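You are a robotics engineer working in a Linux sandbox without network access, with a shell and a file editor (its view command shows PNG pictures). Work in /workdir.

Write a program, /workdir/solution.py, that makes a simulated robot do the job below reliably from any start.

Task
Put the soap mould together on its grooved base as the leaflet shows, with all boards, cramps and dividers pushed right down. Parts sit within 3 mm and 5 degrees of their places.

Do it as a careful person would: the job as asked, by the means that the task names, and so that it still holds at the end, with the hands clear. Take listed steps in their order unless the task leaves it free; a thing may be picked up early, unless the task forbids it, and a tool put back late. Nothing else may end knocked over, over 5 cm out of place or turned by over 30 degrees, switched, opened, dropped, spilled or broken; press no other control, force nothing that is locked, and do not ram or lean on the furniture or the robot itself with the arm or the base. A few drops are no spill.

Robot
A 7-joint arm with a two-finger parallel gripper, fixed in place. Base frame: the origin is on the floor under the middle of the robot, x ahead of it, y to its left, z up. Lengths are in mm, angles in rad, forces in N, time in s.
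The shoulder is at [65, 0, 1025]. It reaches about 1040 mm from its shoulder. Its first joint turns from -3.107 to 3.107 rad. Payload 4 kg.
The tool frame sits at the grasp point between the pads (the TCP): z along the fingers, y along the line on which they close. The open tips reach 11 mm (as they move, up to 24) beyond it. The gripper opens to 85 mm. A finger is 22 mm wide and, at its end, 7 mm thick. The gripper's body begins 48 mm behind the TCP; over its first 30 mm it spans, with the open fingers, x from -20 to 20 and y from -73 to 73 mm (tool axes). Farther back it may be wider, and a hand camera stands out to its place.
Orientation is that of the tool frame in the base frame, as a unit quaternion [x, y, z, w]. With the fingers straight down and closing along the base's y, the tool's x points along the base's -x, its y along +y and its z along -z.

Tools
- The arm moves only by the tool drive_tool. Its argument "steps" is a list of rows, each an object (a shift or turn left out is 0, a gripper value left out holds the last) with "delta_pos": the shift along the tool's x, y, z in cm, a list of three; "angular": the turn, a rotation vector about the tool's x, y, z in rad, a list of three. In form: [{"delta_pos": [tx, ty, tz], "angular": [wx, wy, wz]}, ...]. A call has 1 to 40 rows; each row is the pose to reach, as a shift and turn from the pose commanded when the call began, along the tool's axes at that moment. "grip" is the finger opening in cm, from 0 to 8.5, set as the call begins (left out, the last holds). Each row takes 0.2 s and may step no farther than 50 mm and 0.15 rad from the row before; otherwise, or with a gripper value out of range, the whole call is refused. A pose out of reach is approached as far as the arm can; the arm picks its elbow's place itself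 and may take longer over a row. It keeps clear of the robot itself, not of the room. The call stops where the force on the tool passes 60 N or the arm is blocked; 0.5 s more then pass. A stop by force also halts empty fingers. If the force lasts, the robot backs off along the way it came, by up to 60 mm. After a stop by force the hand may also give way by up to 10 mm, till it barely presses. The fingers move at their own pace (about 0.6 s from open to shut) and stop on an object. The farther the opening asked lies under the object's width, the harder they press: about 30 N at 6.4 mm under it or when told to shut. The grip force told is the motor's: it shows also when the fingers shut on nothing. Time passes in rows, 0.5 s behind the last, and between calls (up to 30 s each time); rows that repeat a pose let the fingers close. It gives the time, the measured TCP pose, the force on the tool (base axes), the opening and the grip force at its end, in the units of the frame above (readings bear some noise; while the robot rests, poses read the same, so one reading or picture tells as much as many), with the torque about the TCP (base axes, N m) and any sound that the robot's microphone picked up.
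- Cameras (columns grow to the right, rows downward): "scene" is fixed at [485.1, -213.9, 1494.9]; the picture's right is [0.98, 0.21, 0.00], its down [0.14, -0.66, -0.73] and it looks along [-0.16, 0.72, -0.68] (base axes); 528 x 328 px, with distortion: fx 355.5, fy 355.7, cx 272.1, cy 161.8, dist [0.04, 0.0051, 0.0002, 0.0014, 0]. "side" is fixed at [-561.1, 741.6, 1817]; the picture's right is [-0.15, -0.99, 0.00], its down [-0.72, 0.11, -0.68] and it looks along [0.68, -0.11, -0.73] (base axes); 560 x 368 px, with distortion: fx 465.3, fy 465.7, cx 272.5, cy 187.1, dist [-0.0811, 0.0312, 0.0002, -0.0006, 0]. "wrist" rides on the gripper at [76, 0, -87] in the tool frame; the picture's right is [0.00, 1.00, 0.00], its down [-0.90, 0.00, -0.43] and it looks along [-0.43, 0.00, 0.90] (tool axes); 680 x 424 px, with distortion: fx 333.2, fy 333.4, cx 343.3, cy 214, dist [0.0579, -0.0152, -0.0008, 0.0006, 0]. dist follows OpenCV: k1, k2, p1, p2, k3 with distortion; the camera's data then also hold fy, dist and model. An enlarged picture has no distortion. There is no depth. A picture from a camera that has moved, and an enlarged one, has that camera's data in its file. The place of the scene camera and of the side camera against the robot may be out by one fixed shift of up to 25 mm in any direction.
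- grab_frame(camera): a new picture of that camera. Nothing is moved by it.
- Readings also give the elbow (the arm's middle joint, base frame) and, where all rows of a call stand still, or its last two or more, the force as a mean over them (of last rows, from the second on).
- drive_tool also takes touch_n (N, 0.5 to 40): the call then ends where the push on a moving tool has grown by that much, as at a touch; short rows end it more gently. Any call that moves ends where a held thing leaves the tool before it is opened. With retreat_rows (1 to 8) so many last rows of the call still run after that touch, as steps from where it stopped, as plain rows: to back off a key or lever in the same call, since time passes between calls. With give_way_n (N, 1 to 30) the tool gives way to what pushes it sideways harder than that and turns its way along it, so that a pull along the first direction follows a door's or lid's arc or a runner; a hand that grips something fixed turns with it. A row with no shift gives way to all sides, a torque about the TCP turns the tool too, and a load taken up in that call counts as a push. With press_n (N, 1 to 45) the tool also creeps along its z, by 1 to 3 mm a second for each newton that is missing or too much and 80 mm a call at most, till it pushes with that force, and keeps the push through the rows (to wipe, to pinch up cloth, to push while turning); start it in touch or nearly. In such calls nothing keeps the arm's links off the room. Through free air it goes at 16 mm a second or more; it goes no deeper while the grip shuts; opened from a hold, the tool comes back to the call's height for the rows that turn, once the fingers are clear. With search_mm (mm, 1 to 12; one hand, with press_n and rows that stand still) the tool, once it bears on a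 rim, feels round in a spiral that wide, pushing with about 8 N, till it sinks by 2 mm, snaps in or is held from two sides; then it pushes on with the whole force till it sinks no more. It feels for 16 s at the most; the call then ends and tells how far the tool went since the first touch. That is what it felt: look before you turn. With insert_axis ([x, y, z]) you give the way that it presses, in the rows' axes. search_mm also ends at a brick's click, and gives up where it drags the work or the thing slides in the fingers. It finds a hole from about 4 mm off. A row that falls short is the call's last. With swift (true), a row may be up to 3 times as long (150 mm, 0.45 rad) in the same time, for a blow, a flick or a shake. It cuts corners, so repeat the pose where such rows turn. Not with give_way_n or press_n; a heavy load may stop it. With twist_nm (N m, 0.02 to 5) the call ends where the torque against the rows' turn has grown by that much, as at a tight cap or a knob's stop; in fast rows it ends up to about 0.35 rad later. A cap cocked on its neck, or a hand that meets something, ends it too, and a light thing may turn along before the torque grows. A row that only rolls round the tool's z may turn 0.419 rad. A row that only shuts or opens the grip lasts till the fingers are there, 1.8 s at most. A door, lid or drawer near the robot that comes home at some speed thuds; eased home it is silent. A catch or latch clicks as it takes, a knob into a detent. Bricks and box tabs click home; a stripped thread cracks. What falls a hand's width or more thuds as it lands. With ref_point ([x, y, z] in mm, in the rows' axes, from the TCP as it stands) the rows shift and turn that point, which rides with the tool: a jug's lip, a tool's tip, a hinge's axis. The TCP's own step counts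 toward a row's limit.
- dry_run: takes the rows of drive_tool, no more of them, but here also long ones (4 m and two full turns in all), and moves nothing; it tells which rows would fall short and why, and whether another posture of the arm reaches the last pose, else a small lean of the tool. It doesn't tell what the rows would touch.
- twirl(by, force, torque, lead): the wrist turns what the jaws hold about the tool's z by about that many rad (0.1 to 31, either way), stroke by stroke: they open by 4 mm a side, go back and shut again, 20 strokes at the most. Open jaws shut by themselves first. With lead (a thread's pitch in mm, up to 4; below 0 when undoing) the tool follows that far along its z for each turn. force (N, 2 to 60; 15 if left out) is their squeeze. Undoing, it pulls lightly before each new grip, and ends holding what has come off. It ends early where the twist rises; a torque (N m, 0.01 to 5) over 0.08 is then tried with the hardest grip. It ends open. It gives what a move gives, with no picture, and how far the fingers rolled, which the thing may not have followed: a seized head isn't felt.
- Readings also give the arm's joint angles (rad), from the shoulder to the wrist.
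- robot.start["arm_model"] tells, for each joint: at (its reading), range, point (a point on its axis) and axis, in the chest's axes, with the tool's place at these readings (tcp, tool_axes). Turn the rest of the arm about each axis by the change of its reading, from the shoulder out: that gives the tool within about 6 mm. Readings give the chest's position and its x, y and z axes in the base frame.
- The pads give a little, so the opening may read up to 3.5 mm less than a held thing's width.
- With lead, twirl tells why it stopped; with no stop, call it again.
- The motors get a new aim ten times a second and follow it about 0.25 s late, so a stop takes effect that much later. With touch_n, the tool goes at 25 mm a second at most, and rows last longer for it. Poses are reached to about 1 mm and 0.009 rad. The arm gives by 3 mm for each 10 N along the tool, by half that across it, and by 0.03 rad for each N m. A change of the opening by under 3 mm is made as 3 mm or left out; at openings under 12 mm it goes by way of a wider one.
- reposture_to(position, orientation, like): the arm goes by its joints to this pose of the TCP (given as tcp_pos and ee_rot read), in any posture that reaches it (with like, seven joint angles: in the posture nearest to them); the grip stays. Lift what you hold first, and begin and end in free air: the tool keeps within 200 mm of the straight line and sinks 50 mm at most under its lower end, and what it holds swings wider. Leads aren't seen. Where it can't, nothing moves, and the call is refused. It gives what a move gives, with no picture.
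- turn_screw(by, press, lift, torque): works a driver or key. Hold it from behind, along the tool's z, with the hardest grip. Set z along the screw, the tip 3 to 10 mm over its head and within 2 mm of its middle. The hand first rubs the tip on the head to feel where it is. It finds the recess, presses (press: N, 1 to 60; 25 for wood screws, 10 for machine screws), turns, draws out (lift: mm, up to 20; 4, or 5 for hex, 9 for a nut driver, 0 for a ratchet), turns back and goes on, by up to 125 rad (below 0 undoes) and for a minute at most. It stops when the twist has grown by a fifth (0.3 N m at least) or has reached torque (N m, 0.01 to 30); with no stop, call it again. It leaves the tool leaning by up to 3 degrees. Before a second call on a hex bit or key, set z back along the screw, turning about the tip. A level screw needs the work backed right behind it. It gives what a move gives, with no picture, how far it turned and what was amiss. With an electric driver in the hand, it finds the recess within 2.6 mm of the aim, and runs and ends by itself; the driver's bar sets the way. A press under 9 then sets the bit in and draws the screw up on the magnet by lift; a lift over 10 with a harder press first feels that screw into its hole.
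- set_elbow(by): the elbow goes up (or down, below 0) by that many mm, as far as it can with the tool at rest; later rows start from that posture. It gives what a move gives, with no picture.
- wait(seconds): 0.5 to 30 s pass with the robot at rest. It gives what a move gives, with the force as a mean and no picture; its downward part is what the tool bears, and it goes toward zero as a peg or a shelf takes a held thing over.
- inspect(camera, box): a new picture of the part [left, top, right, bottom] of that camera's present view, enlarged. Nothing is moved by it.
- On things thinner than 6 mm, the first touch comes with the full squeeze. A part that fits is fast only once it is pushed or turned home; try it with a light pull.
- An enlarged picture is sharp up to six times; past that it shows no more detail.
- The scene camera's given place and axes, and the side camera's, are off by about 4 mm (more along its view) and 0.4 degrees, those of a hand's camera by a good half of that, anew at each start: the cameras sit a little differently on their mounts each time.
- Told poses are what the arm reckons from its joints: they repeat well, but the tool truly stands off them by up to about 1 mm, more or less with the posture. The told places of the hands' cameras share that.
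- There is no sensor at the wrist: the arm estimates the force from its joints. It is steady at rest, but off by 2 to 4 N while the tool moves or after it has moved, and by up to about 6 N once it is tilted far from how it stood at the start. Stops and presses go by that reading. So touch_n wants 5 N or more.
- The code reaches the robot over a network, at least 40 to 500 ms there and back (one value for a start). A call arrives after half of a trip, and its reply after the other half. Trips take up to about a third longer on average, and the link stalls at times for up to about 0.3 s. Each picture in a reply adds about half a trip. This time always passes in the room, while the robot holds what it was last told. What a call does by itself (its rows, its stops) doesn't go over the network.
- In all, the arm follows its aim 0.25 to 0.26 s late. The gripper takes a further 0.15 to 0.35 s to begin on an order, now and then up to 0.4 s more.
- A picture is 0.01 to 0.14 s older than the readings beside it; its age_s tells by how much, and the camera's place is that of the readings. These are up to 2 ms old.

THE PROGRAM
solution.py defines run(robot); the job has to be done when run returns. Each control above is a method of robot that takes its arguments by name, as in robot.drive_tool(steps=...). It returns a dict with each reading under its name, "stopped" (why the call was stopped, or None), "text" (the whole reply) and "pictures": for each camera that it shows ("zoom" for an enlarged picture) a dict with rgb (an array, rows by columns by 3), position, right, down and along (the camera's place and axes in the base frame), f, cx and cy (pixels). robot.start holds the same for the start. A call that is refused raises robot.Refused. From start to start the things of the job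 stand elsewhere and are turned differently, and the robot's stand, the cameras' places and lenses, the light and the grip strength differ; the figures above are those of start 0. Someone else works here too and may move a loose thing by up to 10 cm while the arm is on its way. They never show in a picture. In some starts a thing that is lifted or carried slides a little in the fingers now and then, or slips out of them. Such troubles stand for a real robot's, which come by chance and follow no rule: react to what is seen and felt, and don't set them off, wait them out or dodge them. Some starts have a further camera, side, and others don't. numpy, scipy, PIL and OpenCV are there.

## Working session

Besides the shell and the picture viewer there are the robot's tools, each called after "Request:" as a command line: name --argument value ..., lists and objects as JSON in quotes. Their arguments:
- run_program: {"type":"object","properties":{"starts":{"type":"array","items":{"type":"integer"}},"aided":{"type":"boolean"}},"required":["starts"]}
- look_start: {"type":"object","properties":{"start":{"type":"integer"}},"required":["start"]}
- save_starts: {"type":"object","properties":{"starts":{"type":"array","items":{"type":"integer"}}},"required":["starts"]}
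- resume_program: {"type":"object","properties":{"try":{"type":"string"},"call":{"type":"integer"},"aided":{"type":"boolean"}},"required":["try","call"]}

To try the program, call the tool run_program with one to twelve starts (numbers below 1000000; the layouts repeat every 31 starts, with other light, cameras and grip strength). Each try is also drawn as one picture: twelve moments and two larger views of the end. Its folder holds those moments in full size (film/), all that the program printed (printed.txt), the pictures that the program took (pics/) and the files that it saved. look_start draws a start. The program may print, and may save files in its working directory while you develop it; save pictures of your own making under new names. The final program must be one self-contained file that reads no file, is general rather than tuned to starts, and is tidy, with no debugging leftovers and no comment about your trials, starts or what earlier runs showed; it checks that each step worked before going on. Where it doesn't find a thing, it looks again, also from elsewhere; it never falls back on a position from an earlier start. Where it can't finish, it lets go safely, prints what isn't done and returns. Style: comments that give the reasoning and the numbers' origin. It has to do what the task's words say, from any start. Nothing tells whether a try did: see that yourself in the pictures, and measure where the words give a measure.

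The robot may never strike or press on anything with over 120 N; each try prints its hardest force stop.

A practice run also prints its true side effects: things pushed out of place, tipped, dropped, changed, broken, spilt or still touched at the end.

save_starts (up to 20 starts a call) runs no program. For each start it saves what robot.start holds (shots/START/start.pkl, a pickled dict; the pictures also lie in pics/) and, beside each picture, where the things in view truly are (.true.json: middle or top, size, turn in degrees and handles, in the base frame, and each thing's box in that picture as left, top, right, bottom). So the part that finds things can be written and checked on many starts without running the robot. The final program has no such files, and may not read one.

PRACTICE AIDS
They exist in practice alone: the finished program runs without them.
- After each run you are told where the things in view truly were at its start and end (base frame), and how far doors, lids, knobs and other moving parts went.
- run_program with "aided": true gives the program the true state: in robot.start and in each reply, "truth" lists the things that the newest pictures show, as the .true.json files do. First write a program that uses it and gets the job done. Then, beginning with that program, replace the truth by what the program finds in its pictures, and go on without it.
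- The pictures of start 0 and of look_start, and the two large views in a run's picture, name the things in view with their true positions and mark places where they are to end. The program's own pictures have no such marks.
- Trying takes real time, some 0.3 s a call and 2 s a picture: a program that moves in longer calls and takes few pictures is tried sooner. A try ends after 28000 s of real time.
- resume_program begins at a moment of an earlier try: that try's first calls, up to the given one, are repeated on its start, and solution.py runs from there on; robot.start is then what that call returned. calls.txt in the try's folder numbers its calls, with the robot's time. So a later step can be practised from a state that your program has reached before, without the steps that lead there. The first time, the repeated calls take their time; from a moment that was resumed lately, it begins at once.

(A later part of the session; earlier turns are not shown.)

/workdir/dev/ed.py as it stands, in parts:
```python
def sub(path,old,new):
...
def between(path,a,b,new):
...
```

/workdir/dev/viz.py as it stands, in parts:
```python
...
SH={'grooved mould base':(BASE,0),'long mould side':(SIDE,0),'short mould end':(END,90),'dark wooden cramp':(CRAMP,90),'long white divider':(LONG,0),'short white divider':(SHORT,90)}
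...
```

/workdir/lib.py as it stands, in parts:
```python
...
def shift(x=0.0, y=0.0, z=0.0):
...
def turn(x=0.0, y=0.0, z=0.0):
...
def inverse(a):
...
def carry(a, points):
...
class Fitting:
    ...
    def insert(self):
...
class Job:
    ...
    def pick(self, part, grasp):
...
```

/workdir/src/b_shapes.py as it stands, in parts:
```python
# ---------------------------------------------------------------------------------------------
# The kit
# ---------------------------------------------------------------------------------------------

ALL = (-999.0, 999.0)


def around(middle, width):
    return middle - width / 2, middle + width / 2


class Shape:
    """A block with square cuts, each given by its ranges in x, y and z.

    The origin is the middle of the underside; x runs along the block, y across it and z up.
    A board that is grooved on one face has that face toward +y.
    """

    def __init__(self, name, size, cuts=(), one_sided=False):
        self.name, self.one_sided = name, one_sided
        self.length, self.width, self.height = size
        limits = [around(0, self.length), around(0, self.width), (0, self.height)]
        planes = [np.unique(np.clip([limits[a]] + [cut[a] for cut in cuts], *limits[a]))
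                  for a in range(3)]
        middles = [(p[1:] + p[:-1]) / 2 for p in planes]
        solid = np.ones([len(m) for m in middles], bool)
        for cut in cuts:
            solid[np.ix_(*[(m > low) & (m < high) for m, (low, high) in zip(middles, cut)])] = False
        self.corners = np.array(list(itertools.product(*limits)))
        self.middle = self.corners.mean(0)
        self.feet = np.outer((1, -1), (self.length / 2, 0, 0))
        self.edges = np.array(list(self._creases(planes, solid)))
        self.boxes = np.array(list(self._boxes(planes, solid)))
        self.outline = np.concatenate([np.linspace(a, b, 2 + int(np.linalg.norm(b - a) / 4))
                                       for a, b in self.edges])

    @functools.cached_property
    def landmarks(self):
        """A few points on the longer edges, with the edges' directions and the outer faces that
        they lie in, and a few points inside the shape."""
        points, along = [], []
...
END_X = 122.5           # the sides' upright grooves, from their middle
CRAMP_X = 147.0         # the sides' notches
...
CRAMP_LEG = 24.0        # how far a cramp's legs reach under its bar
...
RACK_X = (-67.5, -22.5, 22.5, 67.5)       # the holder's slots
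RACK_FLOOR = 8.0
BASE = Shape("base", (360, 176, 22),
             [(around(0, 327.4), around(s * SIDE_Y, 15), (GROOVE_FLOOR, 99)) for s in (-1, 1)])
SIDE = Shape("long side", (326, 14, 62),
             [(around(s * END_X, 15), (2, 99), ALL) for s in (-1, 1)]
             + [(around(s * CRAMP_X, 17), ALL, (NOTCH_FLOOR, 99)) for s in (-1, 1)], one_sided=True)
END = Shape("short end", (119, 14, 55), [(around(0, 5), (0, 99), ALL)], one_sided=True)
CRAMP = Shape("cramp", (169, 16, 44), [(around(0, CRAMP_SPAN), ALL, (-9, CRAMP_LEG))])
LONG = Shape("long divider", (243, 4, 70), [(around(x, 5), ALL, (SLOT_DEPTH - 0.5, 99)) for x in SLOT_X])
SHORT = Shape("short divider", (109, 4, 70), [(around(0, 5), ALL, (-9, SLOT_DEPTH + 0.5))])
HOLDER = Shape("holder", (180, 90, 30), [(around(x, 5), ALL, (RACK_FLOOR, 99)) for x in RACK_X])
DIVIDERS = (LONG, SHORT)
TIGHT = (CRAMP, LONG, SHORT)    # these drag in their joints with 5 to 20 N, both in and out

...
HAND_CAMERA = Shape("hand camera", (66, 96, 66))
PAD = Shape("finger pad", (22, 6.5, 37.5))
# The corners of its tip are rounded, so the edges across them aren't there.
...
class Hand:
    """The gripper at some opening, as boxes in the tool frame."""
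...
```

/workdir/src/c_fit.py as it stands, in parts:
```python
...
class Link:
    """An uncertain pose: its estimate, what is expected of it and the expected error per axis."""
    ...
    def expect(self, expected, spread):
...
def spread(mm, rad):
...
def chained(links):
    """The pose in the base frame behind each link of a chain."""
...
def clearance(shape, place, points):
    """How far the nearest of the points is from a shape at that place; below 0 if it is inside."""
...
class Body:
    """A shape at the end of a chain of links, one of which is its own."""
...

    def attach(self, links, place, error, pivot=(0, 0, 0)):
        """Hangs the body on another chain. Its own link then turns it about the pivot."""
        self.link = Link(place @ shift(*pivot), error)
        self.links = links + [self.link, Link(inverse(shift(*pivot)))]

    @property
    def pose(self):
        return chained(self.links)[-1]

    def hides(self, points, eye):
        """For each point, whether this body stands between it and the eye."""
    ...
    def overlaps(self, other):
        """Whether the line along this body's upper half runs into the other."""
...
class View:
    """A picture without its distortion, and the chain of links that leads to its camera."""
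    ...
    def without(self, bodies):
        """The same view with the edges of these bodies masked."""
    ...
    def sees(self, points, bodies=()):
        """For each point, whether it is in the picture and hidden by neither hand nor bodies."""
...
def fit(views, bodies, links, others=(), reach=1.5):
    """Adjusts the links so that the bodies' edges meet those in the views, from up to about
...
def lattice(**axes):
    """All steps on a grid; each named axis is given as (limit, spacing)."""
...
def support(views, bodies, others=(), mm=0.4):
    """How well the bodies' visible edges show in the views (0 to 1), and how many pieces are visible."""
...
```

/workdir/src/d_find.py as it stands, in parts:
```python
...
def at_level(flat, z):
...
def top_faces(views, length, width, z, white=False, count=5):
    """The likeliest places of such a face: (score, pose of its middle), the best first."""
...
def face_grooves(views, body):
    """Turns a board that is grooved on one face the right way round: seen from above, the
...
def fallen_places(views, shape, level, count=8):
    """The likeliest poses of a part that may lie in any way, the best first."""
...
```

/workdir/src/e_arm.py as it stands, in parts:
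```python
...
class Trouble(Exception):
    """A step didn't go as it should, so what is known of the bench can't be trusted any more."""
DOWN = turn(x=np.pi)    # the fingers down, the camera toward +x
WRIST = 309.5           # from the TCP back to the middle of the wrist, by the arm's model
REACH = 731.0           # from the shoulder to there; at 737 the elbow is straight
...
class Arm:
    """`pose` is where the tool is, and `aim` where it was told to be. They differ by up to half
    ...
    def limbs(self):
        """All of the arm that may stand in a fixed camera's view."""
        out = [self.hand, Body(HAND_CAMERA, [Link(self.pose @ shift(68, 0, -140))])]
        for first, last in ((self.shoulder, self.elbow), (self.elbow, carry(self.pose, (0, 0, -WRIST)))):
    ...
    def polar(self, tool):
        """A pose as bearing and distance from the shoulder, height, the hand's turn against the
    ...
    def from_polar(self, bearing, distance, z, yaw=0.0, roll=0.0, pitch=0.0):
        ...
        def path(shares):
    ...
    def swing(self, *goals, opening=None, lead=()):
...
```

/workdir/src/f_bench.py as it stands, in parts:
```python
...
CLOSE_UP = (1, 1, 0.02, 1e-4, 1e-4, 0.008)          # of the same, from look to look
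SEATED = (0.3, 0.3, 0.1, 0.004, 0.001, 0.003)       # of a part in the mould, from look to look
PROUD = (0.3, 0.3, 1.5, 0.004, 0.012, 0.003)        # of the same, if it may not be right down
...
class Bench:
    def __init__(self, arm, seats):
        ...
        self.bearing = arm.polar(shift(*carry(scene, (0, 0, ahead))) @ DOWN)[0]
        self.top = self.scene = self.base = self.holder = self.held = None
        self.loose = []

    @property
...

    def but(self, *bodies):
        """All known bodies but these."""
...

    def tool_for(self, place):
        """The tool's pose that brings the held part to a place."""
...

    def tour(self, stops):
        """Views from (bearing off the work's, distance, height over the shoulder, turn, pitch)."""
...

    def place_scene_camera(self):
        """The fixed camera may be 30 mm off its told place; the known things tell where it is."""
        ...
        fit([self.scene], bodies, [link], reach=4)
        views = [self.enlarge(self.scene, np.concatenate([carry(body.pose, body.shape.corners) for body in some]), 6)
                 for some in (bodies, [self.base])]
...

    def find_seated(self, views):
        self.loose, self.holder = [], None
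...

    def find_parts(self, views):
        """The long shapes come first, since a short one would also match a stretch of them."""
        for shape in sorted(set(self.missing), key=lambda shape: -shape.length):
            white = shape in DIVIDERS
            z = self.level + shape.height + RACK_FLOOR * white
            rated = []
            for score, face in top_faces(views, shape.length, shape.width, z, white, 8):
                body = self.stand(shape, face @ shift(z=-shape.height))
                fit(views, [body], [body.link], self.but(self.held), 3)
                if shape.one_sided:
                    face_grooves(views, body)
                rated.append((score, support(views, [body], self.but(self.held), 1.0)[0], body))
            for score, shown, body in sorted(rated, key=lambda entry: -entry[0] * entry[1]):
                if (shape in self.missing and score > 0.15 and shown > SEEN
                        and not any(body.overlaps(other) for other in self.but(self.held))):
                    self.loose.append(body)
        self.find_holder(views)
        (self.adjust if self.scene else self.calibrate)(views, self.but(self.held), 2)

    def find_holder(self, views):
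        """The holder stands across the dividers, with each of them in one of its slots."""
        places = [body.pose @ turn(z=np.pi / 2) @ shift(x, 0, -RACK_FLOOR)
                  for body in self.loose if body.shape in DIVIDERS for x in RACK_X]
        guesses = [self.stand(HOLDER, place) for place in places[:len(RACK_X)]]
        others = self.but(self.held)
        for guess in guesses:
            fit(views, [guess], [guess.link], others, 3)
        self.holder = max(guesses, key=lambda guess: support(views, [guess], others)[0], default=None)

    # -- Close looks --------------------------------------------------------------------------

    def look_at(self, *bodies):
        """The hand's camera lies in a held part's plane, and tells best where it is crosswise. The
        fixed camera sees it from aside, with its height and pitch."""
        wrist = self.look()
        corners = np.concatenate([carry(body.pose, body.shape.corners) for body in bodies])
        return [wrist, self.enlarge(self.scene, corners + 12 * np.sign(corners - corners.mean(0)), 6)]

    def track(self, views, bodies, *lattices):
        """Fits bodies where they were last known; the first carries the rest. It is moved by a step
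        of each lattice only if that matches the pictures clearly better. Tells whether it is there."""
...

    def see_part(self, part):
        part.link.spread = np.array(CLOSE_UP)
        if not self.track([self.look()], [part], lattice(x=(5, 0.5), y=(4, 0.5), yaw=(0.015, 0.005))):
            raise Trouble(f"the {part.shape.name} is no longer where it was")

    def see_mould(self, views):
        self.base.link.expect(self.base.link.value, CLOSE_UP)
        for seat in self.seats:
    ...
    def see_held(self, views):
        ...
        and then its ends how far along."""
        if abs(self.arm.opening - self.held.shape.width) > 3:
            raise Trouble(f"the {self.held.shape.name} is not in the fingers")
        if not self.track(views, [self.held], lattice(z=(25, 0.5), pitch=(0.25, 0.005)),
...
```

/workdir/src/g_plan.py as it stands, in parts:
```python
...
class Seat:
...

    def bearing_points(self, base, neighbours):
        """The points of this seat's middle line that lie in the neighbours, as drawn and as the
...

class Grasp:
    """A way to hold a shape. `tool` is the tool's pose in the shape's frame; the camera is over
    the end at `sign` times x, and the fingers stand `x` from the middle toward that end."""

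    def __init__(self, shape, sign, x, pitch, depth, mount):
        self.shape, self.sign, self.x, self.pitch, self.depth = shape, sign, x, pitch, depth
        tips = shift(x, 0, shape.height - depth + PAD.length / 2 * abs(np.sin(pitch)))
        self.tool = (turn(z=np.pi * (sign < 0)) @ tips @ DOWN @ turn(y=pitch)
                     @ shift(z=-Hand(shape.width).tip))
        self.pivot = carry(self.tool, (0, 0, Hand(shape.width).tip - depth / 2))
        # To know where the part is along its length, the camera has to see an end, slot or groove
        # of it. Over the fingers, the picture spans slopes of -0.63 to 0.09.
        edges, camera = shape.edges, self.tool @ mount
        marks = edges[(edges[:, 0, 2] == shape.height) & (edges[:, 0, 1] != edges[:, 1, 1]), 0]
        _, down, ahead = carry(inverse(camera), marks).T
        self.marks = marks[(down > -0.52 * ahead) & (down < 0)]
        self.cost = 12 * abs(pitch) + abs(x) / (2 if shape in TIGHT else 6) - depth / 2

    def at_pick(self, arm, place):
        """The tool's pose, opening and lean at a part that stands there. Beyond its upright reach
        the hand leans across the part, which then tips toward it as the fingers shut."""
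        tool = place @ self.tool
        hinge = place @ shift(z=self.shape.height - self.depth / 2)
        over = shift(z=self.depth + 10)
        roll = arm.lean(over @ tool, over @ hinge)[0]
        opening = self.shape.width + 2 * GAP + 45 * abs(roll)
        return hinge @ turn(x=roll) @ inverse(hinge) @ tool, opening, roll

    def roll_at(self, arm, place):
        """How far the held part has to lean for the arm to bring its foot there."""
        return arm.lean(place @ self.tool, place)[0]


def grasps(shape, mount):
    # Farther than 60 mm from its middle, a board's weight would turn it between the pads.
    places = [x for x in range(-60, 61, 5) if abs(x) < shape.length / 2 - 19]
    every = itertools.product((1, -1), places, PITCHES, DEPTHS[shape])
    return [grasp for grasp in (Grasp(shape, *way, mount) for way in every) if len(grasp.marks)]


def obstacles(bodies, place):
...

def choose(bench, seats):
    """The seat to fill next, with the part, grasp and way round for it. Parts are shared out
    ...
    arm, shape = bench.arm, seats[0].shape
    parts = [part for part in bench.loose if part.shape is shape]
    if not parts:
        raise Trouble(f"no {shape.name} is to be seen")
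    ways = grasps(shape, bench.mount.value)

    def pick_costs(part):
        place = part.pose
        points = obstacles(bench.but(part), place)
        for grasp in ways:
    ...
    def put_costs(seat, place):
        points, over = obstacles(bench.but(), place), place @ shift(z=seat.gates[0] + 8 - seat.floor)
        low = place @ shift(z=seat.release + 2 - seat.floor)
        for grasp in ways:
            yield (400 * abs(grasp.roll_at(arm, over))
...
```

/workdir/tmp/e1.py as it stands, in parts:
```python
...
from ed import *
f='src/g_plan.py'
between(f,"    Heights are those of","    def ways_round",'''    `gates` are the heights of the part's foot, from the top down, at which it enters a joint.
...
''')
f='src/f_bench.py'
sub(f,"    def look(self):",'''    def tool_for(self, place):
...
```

View /workdir/tmp/a.png

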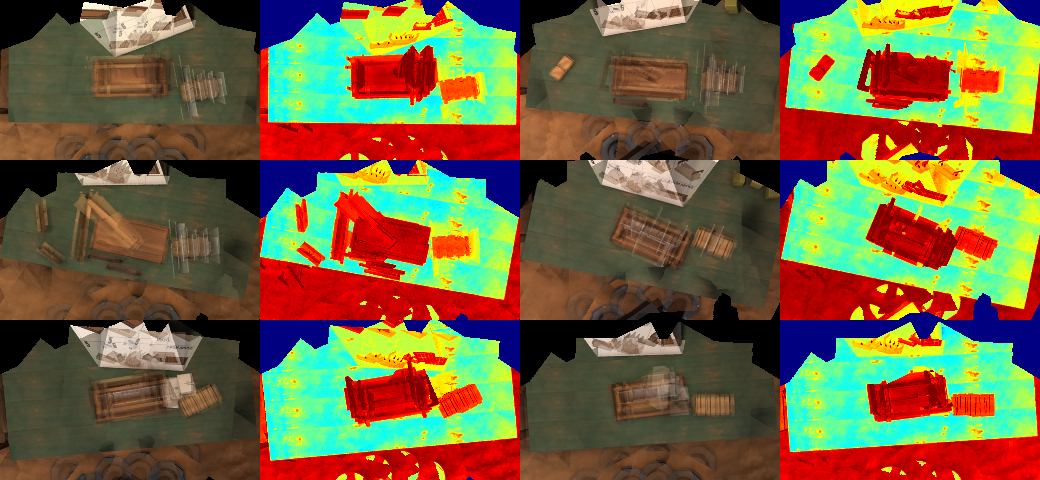

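```bash
cd /workdir && python3 - <<'E'
import sys; sys.path.insert(0,'dev')
from ed import *
# ---- shapes, bodies
p='src/b_shapes.py'
sub(p,'''DIVIDERS = (LONG, SHORT)
''','''BAR = Shape("bar of a cramp", (CRAMP.length, CRAMP.width, CRAMP.height - CRAMP_LEG))
DIVIDERS = (LONG, SHORT)
''')
p='src/c_fit.py'
sub(p,'''    def attach(self, links, place, error, pivot=(0, 0, 0)):
        """Hangs the body on another chain. Its own link then turns it about the pivot."""
        self.link = Link(place @ shift(*pivot), error)
        self.links = links + [self.link, Link(inverse(shift(*pivot)))]

    @property
    def pose(self):
        return chained(self.links)[-1]
''','''    def attach(self, links, place, error, pivot=np.eye(4)):
        """Hangs the body on another chain. Its own link then moves it in the axes of the pivot."""
        self.link = Link(place @ pivot, error)
        self.links = links + [self.link, Link(inverse(pivot))]

    @property
    def pose(self):
        return chained(self.links)[-1]

    @property
    def corners(self):
        return carry(self.pose, self.shape.corners)

    @property
    def upright(self):
        return self.pose[2, 2] > np.cos(0.4)
''')
# ---- finder
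p='src/d_find.py'
s=open(p).read()
s+='''def free_room(views, level, middle):
    """A function that tells how far points are from all that doesn't look like the bare bench."""
    cells = np.moveaxis(np.mgrid[-80:81, -80:81], 0, -1) * 10.0 + middle[:2]
    points = at_level(cells @ [1, 1j], level)
    colours = np.array([np.log(cv2.blur(view.image, (5, 5)).clip(0) + 10)[view.cells(points)] for view in views])
    seen = np.array([view.sees(points) for view in views])
    colours -= np.median(colours[seen & (colours[..., 0] < colours[..., 1] + 0.05)], axis=0)
    bare = (np.ptp(colours, axis=-1) < 0.25) & (abs(colours.mean(-1) + 0.1) < 0.6)
    free = (bare & seen).sum(0) > 0.6 * seen.sum(0)
    room = 10 * ndimage.distance_transform_edt(ndimage.median_filter(free, 5))      # scuffs don't count
    return lambda points: ndimage.map_coordinates(room, np.moveaxis((points - middle)[..., :2], -1, 0) / 10 + 80, order=1)


'''
open(p,'w').write(s)

# ---- bench
p='src/f_bench.py'
sub(p,'''SEATED = (''','''FALLEN = spread(1.5, 0.02)                          # of a part that may lie in any way
SEATED = (''')
sub(p,'''        self.top = self.scene = self.base = self.holder = self.held = None
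        self.loose = []
''','''        self.top = self.scene = self.base = self.holder = self.held = self.room = None
        self.loose, self.fallen = [], set()
''')
sub(p,'''    def but(self, *bodies):''','''    @property
    def highest(self):
        return max(body.corners[:, 2].max() for body in self.but(self.held))

    def but(self, *bodies):''')
sub(p,'''    def tool_for(self, place):''','''    def lay(self, part, place):
        """Takes a part to lie anyhow at a place. Its link's axes are the bench's own."""
        part.attach([self.top], inverse(self.top.value) @ place, FALLEN, pose(place[:3, :3].T, part.shape.middle))
        self.fallen.add(part)
        return part

    def tool_for(self, place):''')
between(p,'    def tour(self, stops):','    def place_scene_camera','''    def view_from(self, bearing, distance, height, yaw=0.0, pitch=LOOK_DOWN):
        """A view from so far round from the shoulder, so far out and at least so high over it."""
        arm = self.arm
        z = max(arm.shoulder[2] + height, self.highest + 70 if self.base else 0)
        up = shift(z=max(z - 30 - arm.pose[2, 3], 0)) @ arm.pose
        arm.swing(up, arm.from_polar(bearing, distance, z, yaw, 0, pitch), opening=None if self.scene else 85)
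        return self.look()

    def survey(self):
        """Finds the base and the parts. A view covers about 600 by 300 mm, so two arcs
        of them cover the arm's reach; if something is missing, more views are taken."""
        stops = [(b, 420, 50) for b in (0.75, 0.25, -0.25, -0.75)]
        stops += [(b, 650, 50) for b in (-0.75, -0.25, 0.25, 0.75)]
        if not self.scene:
            # Views with the hand turned far both ways tell how the camera truly sits on it.
            stops += [(0.25, 600, 15, 1.3, 0.2), (-0.25, 600, 15, -1.3, 0.2)]
        more = [(b, 560, 50) for b in (-1.1, -0.5, 0, 0.5, 1.1)] + [(b, 780, 50) for b in (1.0, 0.55)]
        views = []
        for round_ in (stops, more):
            views += [self.view_from(self.bearing + bearing, *rest) for bearing, *rest in round_]
            if self.find_base(views):
                self.find_parts(views)
                if not self.missing:
                    break
        if not self.base or support(views, self.mould, self.loose)[0] < SEEN:
            raise Trouble("the base is not to be seen")
        self.room = free_room(views, self.level, self.base.pose[:3, 3])
        if not self.scene:
            self.top.expect(self.top.value, spread(0.7, 0.002))
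            self.place_scene_camera()

''')
sub(p,'np.concatenate([carry(body.pose, body.shape.corners) for body in some])','np.concatenate([body.corners for body in some])')
sub(p,'np.concatenate([carry(body.pose, body.shape.corners) for body in bodies])','np.concatenate([body.corners for body in bodies])')
between(p,'    def find_seated(self, views):','    # -- Close looks','''    def find_parts(self, views):
        """First the parts that clearly stand, the long ones before the short ones that would also
        match a stretch of them. Then the rest, among the edges that are left over."""
        self.loose = []
        for shape in sorted(set(self.missing), key=lambda shape: -shape.length):
            self.accept(views, self.standing(views, shape), SEEN + 0.15)
        self.find_holder(views)
        (self.adjust if self.scene else self.calibrate)(views, self.but(self.held), 2)
        for shape in self.missing:
            self.find_stray(views, shape)
        for seat in self.seats:
            if seat.part and support(views, [seat.part], self.but(seat.part, self.held))[0] < SEEN - 0.15:
                seat.part = None
                self.find_stray(views, seat.shape)

    def standing(self, views, shape):
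        """Guesses at a part that stands on the bench or, if it is a divider, in the holder."""
        white = shape in DIVIDERS
        z = self.level + shape.height + RACK_FLOOR * white
        for face in top_faces(views, shape.length, shape.width, z, white, 8):
            body = self.stand(shape, face[1] @ shift(z=-shape.height))
            fit(views, [body], [body.link], self.but(self.held), 3)
            if shape.one_sided:
                face_grooves(views, body)
            yield body

    def lying(self, views, shape, known=()):
        """Guesses at a part that lies anyhow."""
        for place in [*known, *fallen_places(views, shape, self.level)]:
            body = self.lay(Body(shape, [self.top]), place)
            fit(views, [body], [body.link], self.but(self.held), 3)
            yield body

    def accept(self, views, guesses, least):
        rated = [(*support(views, [body], self.but(self.held), 0.7), body) for body in guesses]
        for shown, amount, body in sorted(rated, key=lambda entry: (0.45 - entry[0]) * entry[1]):
            if (body.shape in self.missing and shown > least and amount > 12
                    and not any(body.overlaps(other) for other in self.but(self.held))):
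                self.loose.append(body)

    def find_stray(self, views, shape):
        if shape in self.missing:
            views = [view.without(self.but(self.held)) for view in views]
            self.accept(views, self.standing(views, shape), SEEN + 0.2)
        if shape in self.missing:
            self.accept(views, self.lying(views, shape), SEEN + 0.1)

    def find_holder(self, views):
        """The holder is where it was, or stands across the dividers with each of them in a slot."""
        places = [body.pose @ turn(z=np.pi / 2) @ shift(x, 0, -RACK_FLOOR)
                  for body in self.loose if body.shape in DIVIDERS for x in RACK_X]
        guesses = [self.stand(HOLDER, place) for place in places[:len(RACK_X)]] + [self.holder] * bool(self.holder)
        others = self.but(self.held, self.holder)
        for guess in guesses:
            fit(views, [guess], [guess.link], others, 3)
        self.holder = max(guesses, key=lambda guess: support(views, [guess], others)[0], default=None)

    def examine(self, part):
        """Measures a fallen part in enlarged views from both sides. Only these show by its grooves
        and slots which way round it lies."""
        shape, views = part.shape, []
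        bearing, distance = self.arm.polar(shift(*part.corners.mean(0)) @ DOWN)[:2]
        frame = part.corners + 25 * np.sign(part.corners - part.corners.mean(0))
        for aside in (130, -130):
            views.append(self.enlarge(self.view_from(bearing + aside / distance, distance - 90, -50), frame, 3))
        views.append(self.enlarge(self.scene, frame, 6))
        others = self.but(part)
        guesses = [self.lay(Body(shape, [self.top]), part.pose @ shift(*shape.middle) @ turn(*axis)
                            @ shift(*-shape.middle)) for axis in np.pi * np.eye(4, 3)]
        rated = []
        for guess in guesses:
            guess.link.spread = np.array(spread(6, 0.06))
            for reach in (6, 1.5):
                fit(views, [guess], [guess.link], others, reach)
            shown, amount = support(views, [guess], others, 0.7)
            if shape is not END or guess.pose[2, 2] >= 0:       # an end board is alike both ways up
                rated.append(((shown - 0.45) * amount, shown, guess.pose))
        _, shown, place = max(rated, key=lambda entry: entry[0])
        if shown < SEEN:
            raise Trouble(f"the {shape.name} is no longer where it was")
        self.lay(part, place)

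''')
between(p,'    def see_part(self, part):','    def see_mould','''    def see_part(self, part):
        views = self.look_at(part) if part in self.fallen else [self.look()]
        part.link.spread = np.array(FALLEN if part in self.fallen else CLOSE_UP)
        if not self.track(views, [part], lattice(x=(5, 0.5), y=(4, 0.5), yaw=(0.015, 0.005))):
            raise Trouble(f"the {part.shape.name} is no longer where it was")

''')
sub(p,'''        if abs(self.arm.opening - self.held.shape.width) > 3:
''','''        if self.arm.opening < 1.5:
''')

# ---- plan
p='src/g_plan.py'
sub(p,'''    def bearing_points(self''','''    def takes(self, base, part):
        """Whether a loose part stands on the way into this seat; if so, that way round is kept."""
        for place in self.ways_round():
            off = inverse(base.pose @ place) @ part.pose
            misses = abs(carry(off, self.shape.feet) - self.shape.feet)
            if part.upright and misses[:, :2].max() < 5 and misses[:, 2].min() < self.gates[0] - self.floor - 1:
                self.place = place
                return True
        return False

    def bearing_points(self''')
between(p,'class Grasp:','def choose(','''class Grasp:
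    """A way to hold a shape; `tool` is the tool's pose in the shape's frame.

    The hand comes over the face toward which `face` turns the shape's z, and shuts along where it
    turns the y. The camera is over the end at `sign` times x, and the fingers stand `x` from the
    middle toward that end. A `skew` turns the hand about the tip of one finger, the other deeper.
    """

    def __init__(self, shape, sign, x, pitch, depth, face=np.eye(4), skew=0.0):
        self.shape, self.x, self.pitch, self.depth = shape, x, pitch, depth
        core = BAR if shape is CRAMP else shape
        _, self.width, height = np.ptp(carry(inverse(face), core.corners), axis=0)
        self.by_edges = self.width > shape.width + 1
        floor = shift(z=shape.height - core.height / 2) @ face @ shift(z=height / 2 - depth)
        edge = shift(y=np.sign(skew) * self.width / 2)
        self.width *= np.cos(skew)
        floor = floor @ edge @ turn(x=skew) @ shift(y=-np.sign(skew) * self.width / 2) @ turn(z=np.pi * (sign < 0))
        tips = floor @ shift(x, 0, PAD.length / 2 * abs(np.sin(pitch))) @ DOWN @ turn(y=pitch)
        self.tool = tips @ shift(z=-Hand(self.width).tip)
        self.pivot = pose(floor[:3, :3], carry(tips, (0, 0, -depth / 2)))
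        # The hand's way out, for each mm that it draws off the face.
        self.out = face[:3, 2] if face[2, 2] > 0.9 else -tips[:3, 2] / np.cos(pitch)
        self.cost = 12 * abs(pitch) + 60 * abs(skew) + abs(x) / (2 if shape in TIGHT else 6) - depth / 2

    def drawn_out(self, place, by):
        return shift(*place[:3, :3] @ self.out * by)

    def at_pick(self, arm, place):
        """The tool's pose, opening and lean at a part that stands there. Beyond its upright reach
        the hand leans across the part, which then tips toward it as the fingers shut."""
        tool, hinge, over = place @ self.tool, place @ self.pivot, self.drawn_out(place, self.depth + 10)
        roll = arm.lean(over @ tool, over @ hinge)[0]
        opening = self.width + 2 * GAP + 45 * abs(roll)
        return hinge @ turn(x=roll) @ inverse(hinge) @ tool, opening, roll

    def roll_at(self, arm, place):
        """How far the held part has to lean for the arm to bring its foot there."""
        return arm.lean(place @ self.tool, place)[0]


def grasps(shape, mount):
    """The ways to hold a shape by its top. Farther than 60 mm from its middle, a board's weight would
    turn it between the pads. To tell where it is lengthwise, the camera has to see an end, slot or
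    groove of it; over the fingers, the picture spans slopes of -0.63 to 0.09."""
    edges = shape.edges
    marks = edges[(edges[:, 0, 2] == shape.height) & (edges[:, 0, 1] != edges[:, 1, 1]), 0]
    places = [x for x in range(-60, 61, 5) if abs(x) < shape.length / 2 - 19]
    for way in itertools.product((1, -1), places, PITCHES, DEPTHS[shape]):
        grasp = Grasp(shape, *way)
        _, down, ahead = carry(inverse(grasp.tool @ mount), marks).T
        if ((down > -0.52 * ahead) & (down < 0)).any():
            yield grasp


def obstacles(bodies, near):
    """The points of the bodies that a hand at this point might touch."""
    points = np.concatenate([carry(body.pose, body.shape.outline) for body in bodies])
    return points[np.linalg.norm(points - near, axis=1) < 170]


def awkwardness(arm, tool, opening, points):
    """A cost that grows as the hand comes within 6 mm of a point and as its last joint nears its stop."""
    room = clearance(Hand(opening), tool, points[points[:, 2] > tool[2, 3] - 45])
    return max(6 - room, 0) ** 2 + 10 * max(abs(arm.polar(tool)[3]) - 2.7, 0)


''')
sub(p,'''def choose(bench, seats):''','''def choose(bench, seats, parts):''')
sub(p,'''    parts = [part for part in bench.loose if part.shape is shape]
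    if not parts:
        raise Trouble(f"no {shape.name} is to be seen")
    ways = grasps(shape, bench.mount.value)
''','''    ways = list(grasps(shape, bench.mount.value))
''')
sub(p,'obstacles(bench.but(part), place)','obstacles(bench.but(part), carry(place, shape.middle))')
sub(p,'''        points, over = obstacles(bench.but(), place), place @ shift(z=seat.gates[0] + 8 - seat.floor)
        low = place @ shift(z=seat.release + 2 - seat.floor)
''','''        points = obstacles(bench.but(*parts), carry(place, shape.middle))
        over, low = (place @ shift(z=z - seat.floor) for z in (seat.gates[0] + 8, seat.release + 2))
''')
s=open(p).read()
s+='''# ---------------------------------------------------------------------------------------------
# Setting a fallen part up again
#
# The hand can lean by 45 degrees each way, so one grasp turns a part by a quarter. One that lies
# flat is taken by its edges and stood on its end. Then it can be taken by its faces and set upright.
# ---------------------------------------------------------------------------------------------

QUARTERS = np.arange(4) * np.pi / 2


def all_grasps(shape):
    core = BAR if shape is CRAMP else shape
    faces = [turn(y=angle) for angle in QUARTERS] + [turn(x=angle) for angle in QUARTERS[1::2]]
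    for face in faces:
        length, width, height = np.ptp(carry(inverse(face), core.corners), axis=0)
        by_edges = width > shape.width + 1
        places = np.linspace(-1, 1, 2 * int(np.sqrt(length) / 3.3) + 1) * np.clip(length / 2 - 16, 0, 100)
        depths = (max(height - 3, 3.7),) if by_edges else (min(height - 3, 28), 12)
        skews = (0, 0.3, -0.3) if by_edges else (0,)
        for *way, skew in itertools.product((1, -1), places, (0, 0.4, -0.4, 0.78, -0.78), depths, skews):
            yield Grasp(shape, *way, face, skew)


def strain(bench, tool, opening):
    """A cost that grows with the hand's lean, as the wrist gets too far from the shoulder or too near
    it, as the last joint (which a lean turns as well) nears its stop, and as the hand meets the bench."""
    arm, lean = bench.arm, np.arccos(-tool[2, 2].clip(-1, 1))
    wrist = np.linalg.norm(carry(tool, (0, 0, -WRIST)) - arm.shoulder)
    lowest = tool[2, 3] + (Hand(opening).boxes * tool[2, :3]).min(1).sum(1).min()
    return (20 * lean ** 2 + 1000 * max(lean - 0.9, 0) + 2 * max(wrist + 50 - REACH, 380 - wrist, 0)
            + 80 * max(abs(arm.polar(tool)[3]) + lean - 2.9, 0) + 8 * max(bench.level - lowest, 0) ** 2)


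def rests(bench, shape, by_edges):
    """Poses to set a part down in, each with a cost for lack of room and for the work that is left."""
    arm = bench.arm
    spots = np.array([arm.from_polar(bench.bearing + bearing, distance, bench.level)[:3, 3]
                      for bearing in np.arange(-1.1, 1.1, 0.03) for distance in range(480, 660, 15)])
    known = cKDTree(np.concatenate([carry(body.pose, body.shape.outline)[:, :2] for body in bench.but(bench.held)]))

    def on_bench(lie):
        corners = carry(lie, shape.corners - shape.middle)
        ends = carry(lie, shape.feet)
        points = spots[:, None] + np.linspace(*ends, 9)
        room = np.minimum(bench.room(points), known.query(points[..., :2])[0]).min(1).clip(0, 110)
        spot = np.argmax(room - 0.02 * np.linalg.norm(spots - arm.pose[:3, 3], axis=1))
        place = shift(*spots[spot]) @ shift(z=-corners[:, 2].min()) @ lie @ shift(*-shape.middle)
        return max(70 - room[spot], 0) ** 2 / 20, place

    def next_strain(place):
        """Of taking a part that stands on its end by the faces, from over its top edge."""
        grasp = Grasp(shape, -np.sign(place[2, 0]), 0, -0.78, 20)
        return min(strain(bench, place @ grasp.tool @ turn(z=angle), 20) for angle in (0, np.pi))

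    for yaw in bench.bearing + np.arange(12) * np.pi / 6:
        cost, place = on_bench(turn(z=yaw))
        yield cost, place
        for angle in QUARTERS[1::2]:
            cost, place = on_bench(turn(z=yaw) @ turn(x=angle))
            yield cost + 200, place
            if not (by_edges and shape in DIVIDERS):
                cost, place = on_bench(turn(z=yaw) @ turn(y=angle))
                yield cost + 30 + next_strain(place), place
    if by_edges and shape in DIVIDERS:
        # A divider won't stand on its end alone, but the gap between an end board and its cramp holds it.
        gap = (END_X + END.width / 2 + CRAMP_X - CRAMP.width / 2) / 2
        for x, yaw, angle in itertools.product((gap, -gap), QUARTERS[1::2], QUARTERS[1::2]):
            place = (bench.base.pose @ shift(x, 0, BASE.height + shape.length / 2) @ turn(z=yaw) @ turn(y=angle)
                     @ shift(*-shape.middle))
            yield 30 + next_strain(place), place


def choose_turn(bench, part):
    """A grasp on a fallen part, and a pose nearer to upright to set it down in."""
    others = bench.but(part)
    points = np.concatenate([carry(body.pose, body.shape.outline) for body in others])

    def cost(grasp, place):
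        opening = grasp.width + 2 * GAP
        tools = [grasp.drawn_out(place, by) @ place @ grasp.tool for by in (0, grasp.depth + 10)]
        total = strain(bench, tools[0], opening)
        if total < 400:
            hand = Hand(opening)
            near = points[np.linalg.norm(points - tools[0][:3, 3], axis=1) < 220]
            room = min(min(clearance(hand, tool, near), clearance(HAND_CAMERA, tool @ CAMERA_BODY, near)) for tool in tools)
            tips = carry(tools[0], [(x, y * (opening / 2 + 4), hand.tip) for x in (-11, 11) for y in (-1, 1)])
            sunk = min(clearance(body.shape, body.pose, tips) for body in others)
            total += 3 * max(4 - room, 0) ** 2 + 8 * min(sunk, 0) ** 2
        return total

    ways = [grasp for grasp in all_grasps(part.shape) if (part.pose @ grasp.tool)[2, 2] < -0.3
            and clearance(Hand(grasp.width + 2 * GAP), grasp.tool, part.shape.outline) > 3]
    picks = sorted(((grasp.cost + cost(grasp, part.pose), grasp) for grasp in ways), key=lambda pick: pick[0])
    places = {by_edges: list(rests(bench, part.shape, by_edges)) for by_edges in (False, True)}
    best = np.inf, None, None
    for first, grasp in picks:
        for left, place in places[grasp.by_edges]:
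            if first + left < best[0] and (place @ grasp.tool)[2, 2] < -0.3:
                total = first + left + cost(grasp, place)
                if total < best[0]:
                    best = total, grasp, place
    return best


'''
open(p,'w').write(s)
sub('src/b_shapes.py','''PAD = Shape(''','''CAMERA_BODY = shift(68, 0, -140)        # its place in the tool frame
PAD = Shape(''')
sub('src/e_arm.py','self.pose @ shift(68, 0, -140)','self.pose @ CAMERA_BODY')
E
./build.sh; cat > dev/t9.py <<'E'
# offline: survey + turn planner on saved states
from viz import *
import time,types,lib
S={s.name:s for s in (BASE,SIDE,END,CRAMP,LONG,SHORT,HOLDER)}
def load(d):
    st=pickle.load(open('runs/%s/state.pkl'%d,'rb')); start,REC,_=pickle.load(open('runs/%s/rec.pkl'%d,'rb'))
    truth={}
    for name,kw,r in REC[-30:]:
        for t in r.get('truth') or []:
            if t['name'] in SH: truth[tuple(np.round(np.array(t['centre'])/4))]=(SH[t['name']][0],np.array(t['centre']))
    arm=Arm(types.SimpleNamespace(start=start)); b=Bench(arm,sum(leaflet(),[])); b.mount.value=st['mount']; b.top=Link(st['top'],spread(.7,.002)); b.scene=True
    b.base=b.stand(BASE,st['bodies'][0][1])
    n=int(open('runs/%s/printed.txt'%d).read().split('seat ')[-1][0])
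    for seat in b.seats[:n]:
        if n==1: seat=min(b.seats[:2],key=lambda s:min(np.linalg.norm(c-carry(b.base.pose@s.place,SIDE.middle)) for _,c in truth.values()))
        b.settle(seat,Body(seat.shape,[Link(b.base.pose@seat.place)]))
    views=[View(P,[Link(hand,POSTURE),b.mount],[Body(Hand(85),[Link(hand)])]) for P,_,hand in st['views']][:8]
    return b,views,truth
def desc(b,g,place):
    t=place@g.tool; p=b.arm.polar(t); return 'd %.0f yaw %.1f tilt %.2f %.2f strain %.0f'%(p[1],p[3],p[4],p[5],strain(b,t,g.width+11))
if __name__=='__main__':
  for d in sys.argv[1:]:
    b,views,truth=load(d); t=time.time(); assert b.find_base(views); b.find_parts(views); b.room=free_room(views,b.level,b.base.pose[:3,3])
    print(d,'%.1f s'%(time.time()-t),'missing',[s.name for s in b.missing],[(x.shape.name[-7:],x in b.fallen,int(min(np.linalg.norm(c-carry(x.pose,x.shape.middle)) for s,c in truth.values() if s is x.shape))) for x in b.loose if x in b.fallen or min(np.linalg.norm(c-carry(x.pose,x.shape.middle)) for s,c in truth.values() if s is x.shape)>2])
    for part in b.loose:
        keep=part.pose
        for k in range(3):
            if part.upright: break
            t=time.time(); c,g,place=choose_turn(b,part)
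            print('   ',part.shape.name[-7:],np.round(part.pose[2,:3],2),'%.1fs cost %.0f'%(time.time()-t,c),'edges' if g.by_edges else 'faces','x %.0f p %.2f dep %.0f w %.0f |'%(g.x,g.pitch,g.depth,g.width),desc(b,g,part.pose),'|',desc(b,g,place))
            b.lay(part,place)
        if k: b.lay(part,keep)
E
python3 dev/t9.py 026_start{3,4,6,13,15,18}
```

```text
026_start3 6.8 s missing [] [('cramp', True, 1), ('cramp', True, 1)]
026_start4 9.6 s missing [] [('ort end', True, 1), ('ort end', True, 1), ('cramp', True, 0)]
    ort end [ 0.  1. -0.] 0.9s cost 362 edges x 0 p 0.40 dep 11 w 55 | d 778 yaw -1.3 tilt 0.00 0.40 strain 159 | d 623 yaw -0.6 tilt -0.00 0.40 strain 3
    ort end [-0.  1. -0.] 0.8s cost 194 edges x 0 p 0.00 dep 11 w 55 | d 630 yaw -0.6 tilt -0.00 0.00 strain 0 | d 645 yaw 0.8 tilt -0.00 -0.00 strain 0
    ort end [-0.  1. -0.] 0.9s cost 194 edges x 0 p 0.00 dep 11 w 55 | d 645 yaw 0.8 tilt -0.00 0.00 strain 0 | d 645 yaw -0.6 tilt -0.00 -0.00 strain 0
026_start6 8.8 s missing [] [('ng side', True, 1)]
    ng side [-0.12 -0.99 -0.08] 1.0s cost 256 edges x -20 p 0.00 dep 11 w 62 | d 684 yaw 0.7 tilt 0.08 0.12 strain 0 | d 570 yaw -0.7 tilt 0.00 -0.00 strain 0
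    ng side [-0. -1. -0.] 1.0s cost 342 edges x -60 p 0.00 dep 11 w 62 | d 633 yaw 2.5 tilt -0.00 -0.00 strain 0 | d 504 yaw -1.0 tilt -0.00 0.00 strain 0
    ng side [ 0. -1. -0.] 0.9s cost 280 edges x -60 p 0.00 dep 11 w 62 | d 504 yaw -1.0 tilt -0.00 -0.00 strain 0 | d 538 yaw -0.7 tilt -0.00 0.00 strain 0
026_start13 3.4 s missing [] [('divider', True, 0), ('divider', True, 158)]
    divider [0.73 0.08 0.68] 1.2s cost 8 faces x 0 p 0.78 dep 28 w 4 | d 599 yaw -0.6 tilt -0.08 -0.04 strain 0 | d 629 yaw -0.3 tilt -0.00 0.78 strain 12
    divider [-0.52 -0.13 -0.84] 1.4s cost 1112 edges x 38 p 0.78 dep 4 w 70 | d 752 yaw -0.8 tilt -1.04 -0.34 strain 873 | d 671 yaw 0.2 tilt -0.00 0.78 strain 12
    divider [ 0. -1. -0.] 0.9s cost 198 edges x 0 p 0.00 dep 4 w 70 | d 645 yaw 0.2 tilt -0.00 -0.00 strain 0 | d 600 yaw 1.1 tilt -0.00 0.00 strain 0
    divider [ 0. -1. -0.] 0.8s cost 198 edges x 0 p 0.00 dep 4 w 70 | d 600 yaw 1.1 tilt -0.00 -0.00 strain 0 | d 645 yaw -0.3 tilt -0.00 0.00 strain 0
026_start15 6.1 s missing ['short divider'] [('divider', True, 0), ('divider', True, 0)]
    divider [-0.23 -0.97 -0.08] 0.8s cost 207 edges x 0 p 0.40 dep 4 w 70 | d 720 yaw 0.5 tilt -0.09 0.17 strain 1 | d 593 yaw 0.1 tilt -0.00 0.40 strain 3
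    divider [-0. -1. -0.] 0.7s cost 198 edges x 0 p 0.00 dep 4 w 70 | d 600 yaw 0.1 tilt -0.00 -0.00 strain 0 | d 645 yaw -0.1 tilt -0.00 -0.00 strain 0
    divider [-0. -1. -0.] 0.6s cost 198 edges x 0 p 0.00 dep 4 w 70 | d 645 yaw -0.1 tilt -0.00 -0.00 strain 0 | d 645 yaw -0.4 tilt -0.00 0.00 strain 0
    divider [-0.    0.94  0.33] 0.8s cost 230 edges x 0 p 0.40 dep 4 w 70 | d 681 yaw 0.5 tilt 0.35 0.39 strain 10 | d 588 yaw -2.1 tilt 0.00 0.40 strain 3
    divider [-0.  1. -0.] 0.7s cost 198 edges x 0 p 0.00 dep 4 w 70 | d 585 yaw 1.1 tilt -0.00 -0.00 strain 0 | d 480 yaw 2.0 tilt -0.00 0.00 strain 0
    divider [-0.  1. -0.] 0.7s cost 198 edges x 0 p 0.00 dep 4 w 70 | d 480 yaw 2.0 tilt -0.00 -0.00 strain 0 | d 600 yaw -0.4 tilt -0.00 0.00 strain 0
026_start18 9.7 s missing ['short end', 'short divider'] [('divider', True, 1), ('divider', True, 154)]
    divider [-0.22 -0.98 -0.01] 0.7s cost 207 edges x 0 p 0.40 dep 4 w 70 | d 662 yaw 0.2 tilt -0.01 0.18 strain 1 | d 639 yaw -0.3 tilt -0.00 0.40 strain 3
    divider [ 0. -1.  0.] 0.6s cost 200 edges x 0 p 0.00 dep 4 w 70 | d 645 yaw -0.3 tilt -0.00 0.00 strain 0 | d 510 yaw 1.8 tilt -0.00 0.00 strain 0
    divider [ 0. -1. -0.] 0.7s cost 198 edges x 0 p 0.00 dep 4 w 70 | d 510 yaw 1.8 tilt -0.00 0.00 strain 0 | d 645 yaw -0.3 tilt -0.00 -0.00 strain 0
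    divider [0.45 0.41 0.8 ] 0.7s cost 30 faces x 0 p -0.40 dep 28 w 4 | d 795 yaw -1.6 tilt 0.42 0.11 strain 36 | d 644 yaw 1.7 tilt 0.00 -0.40 strain 3
```

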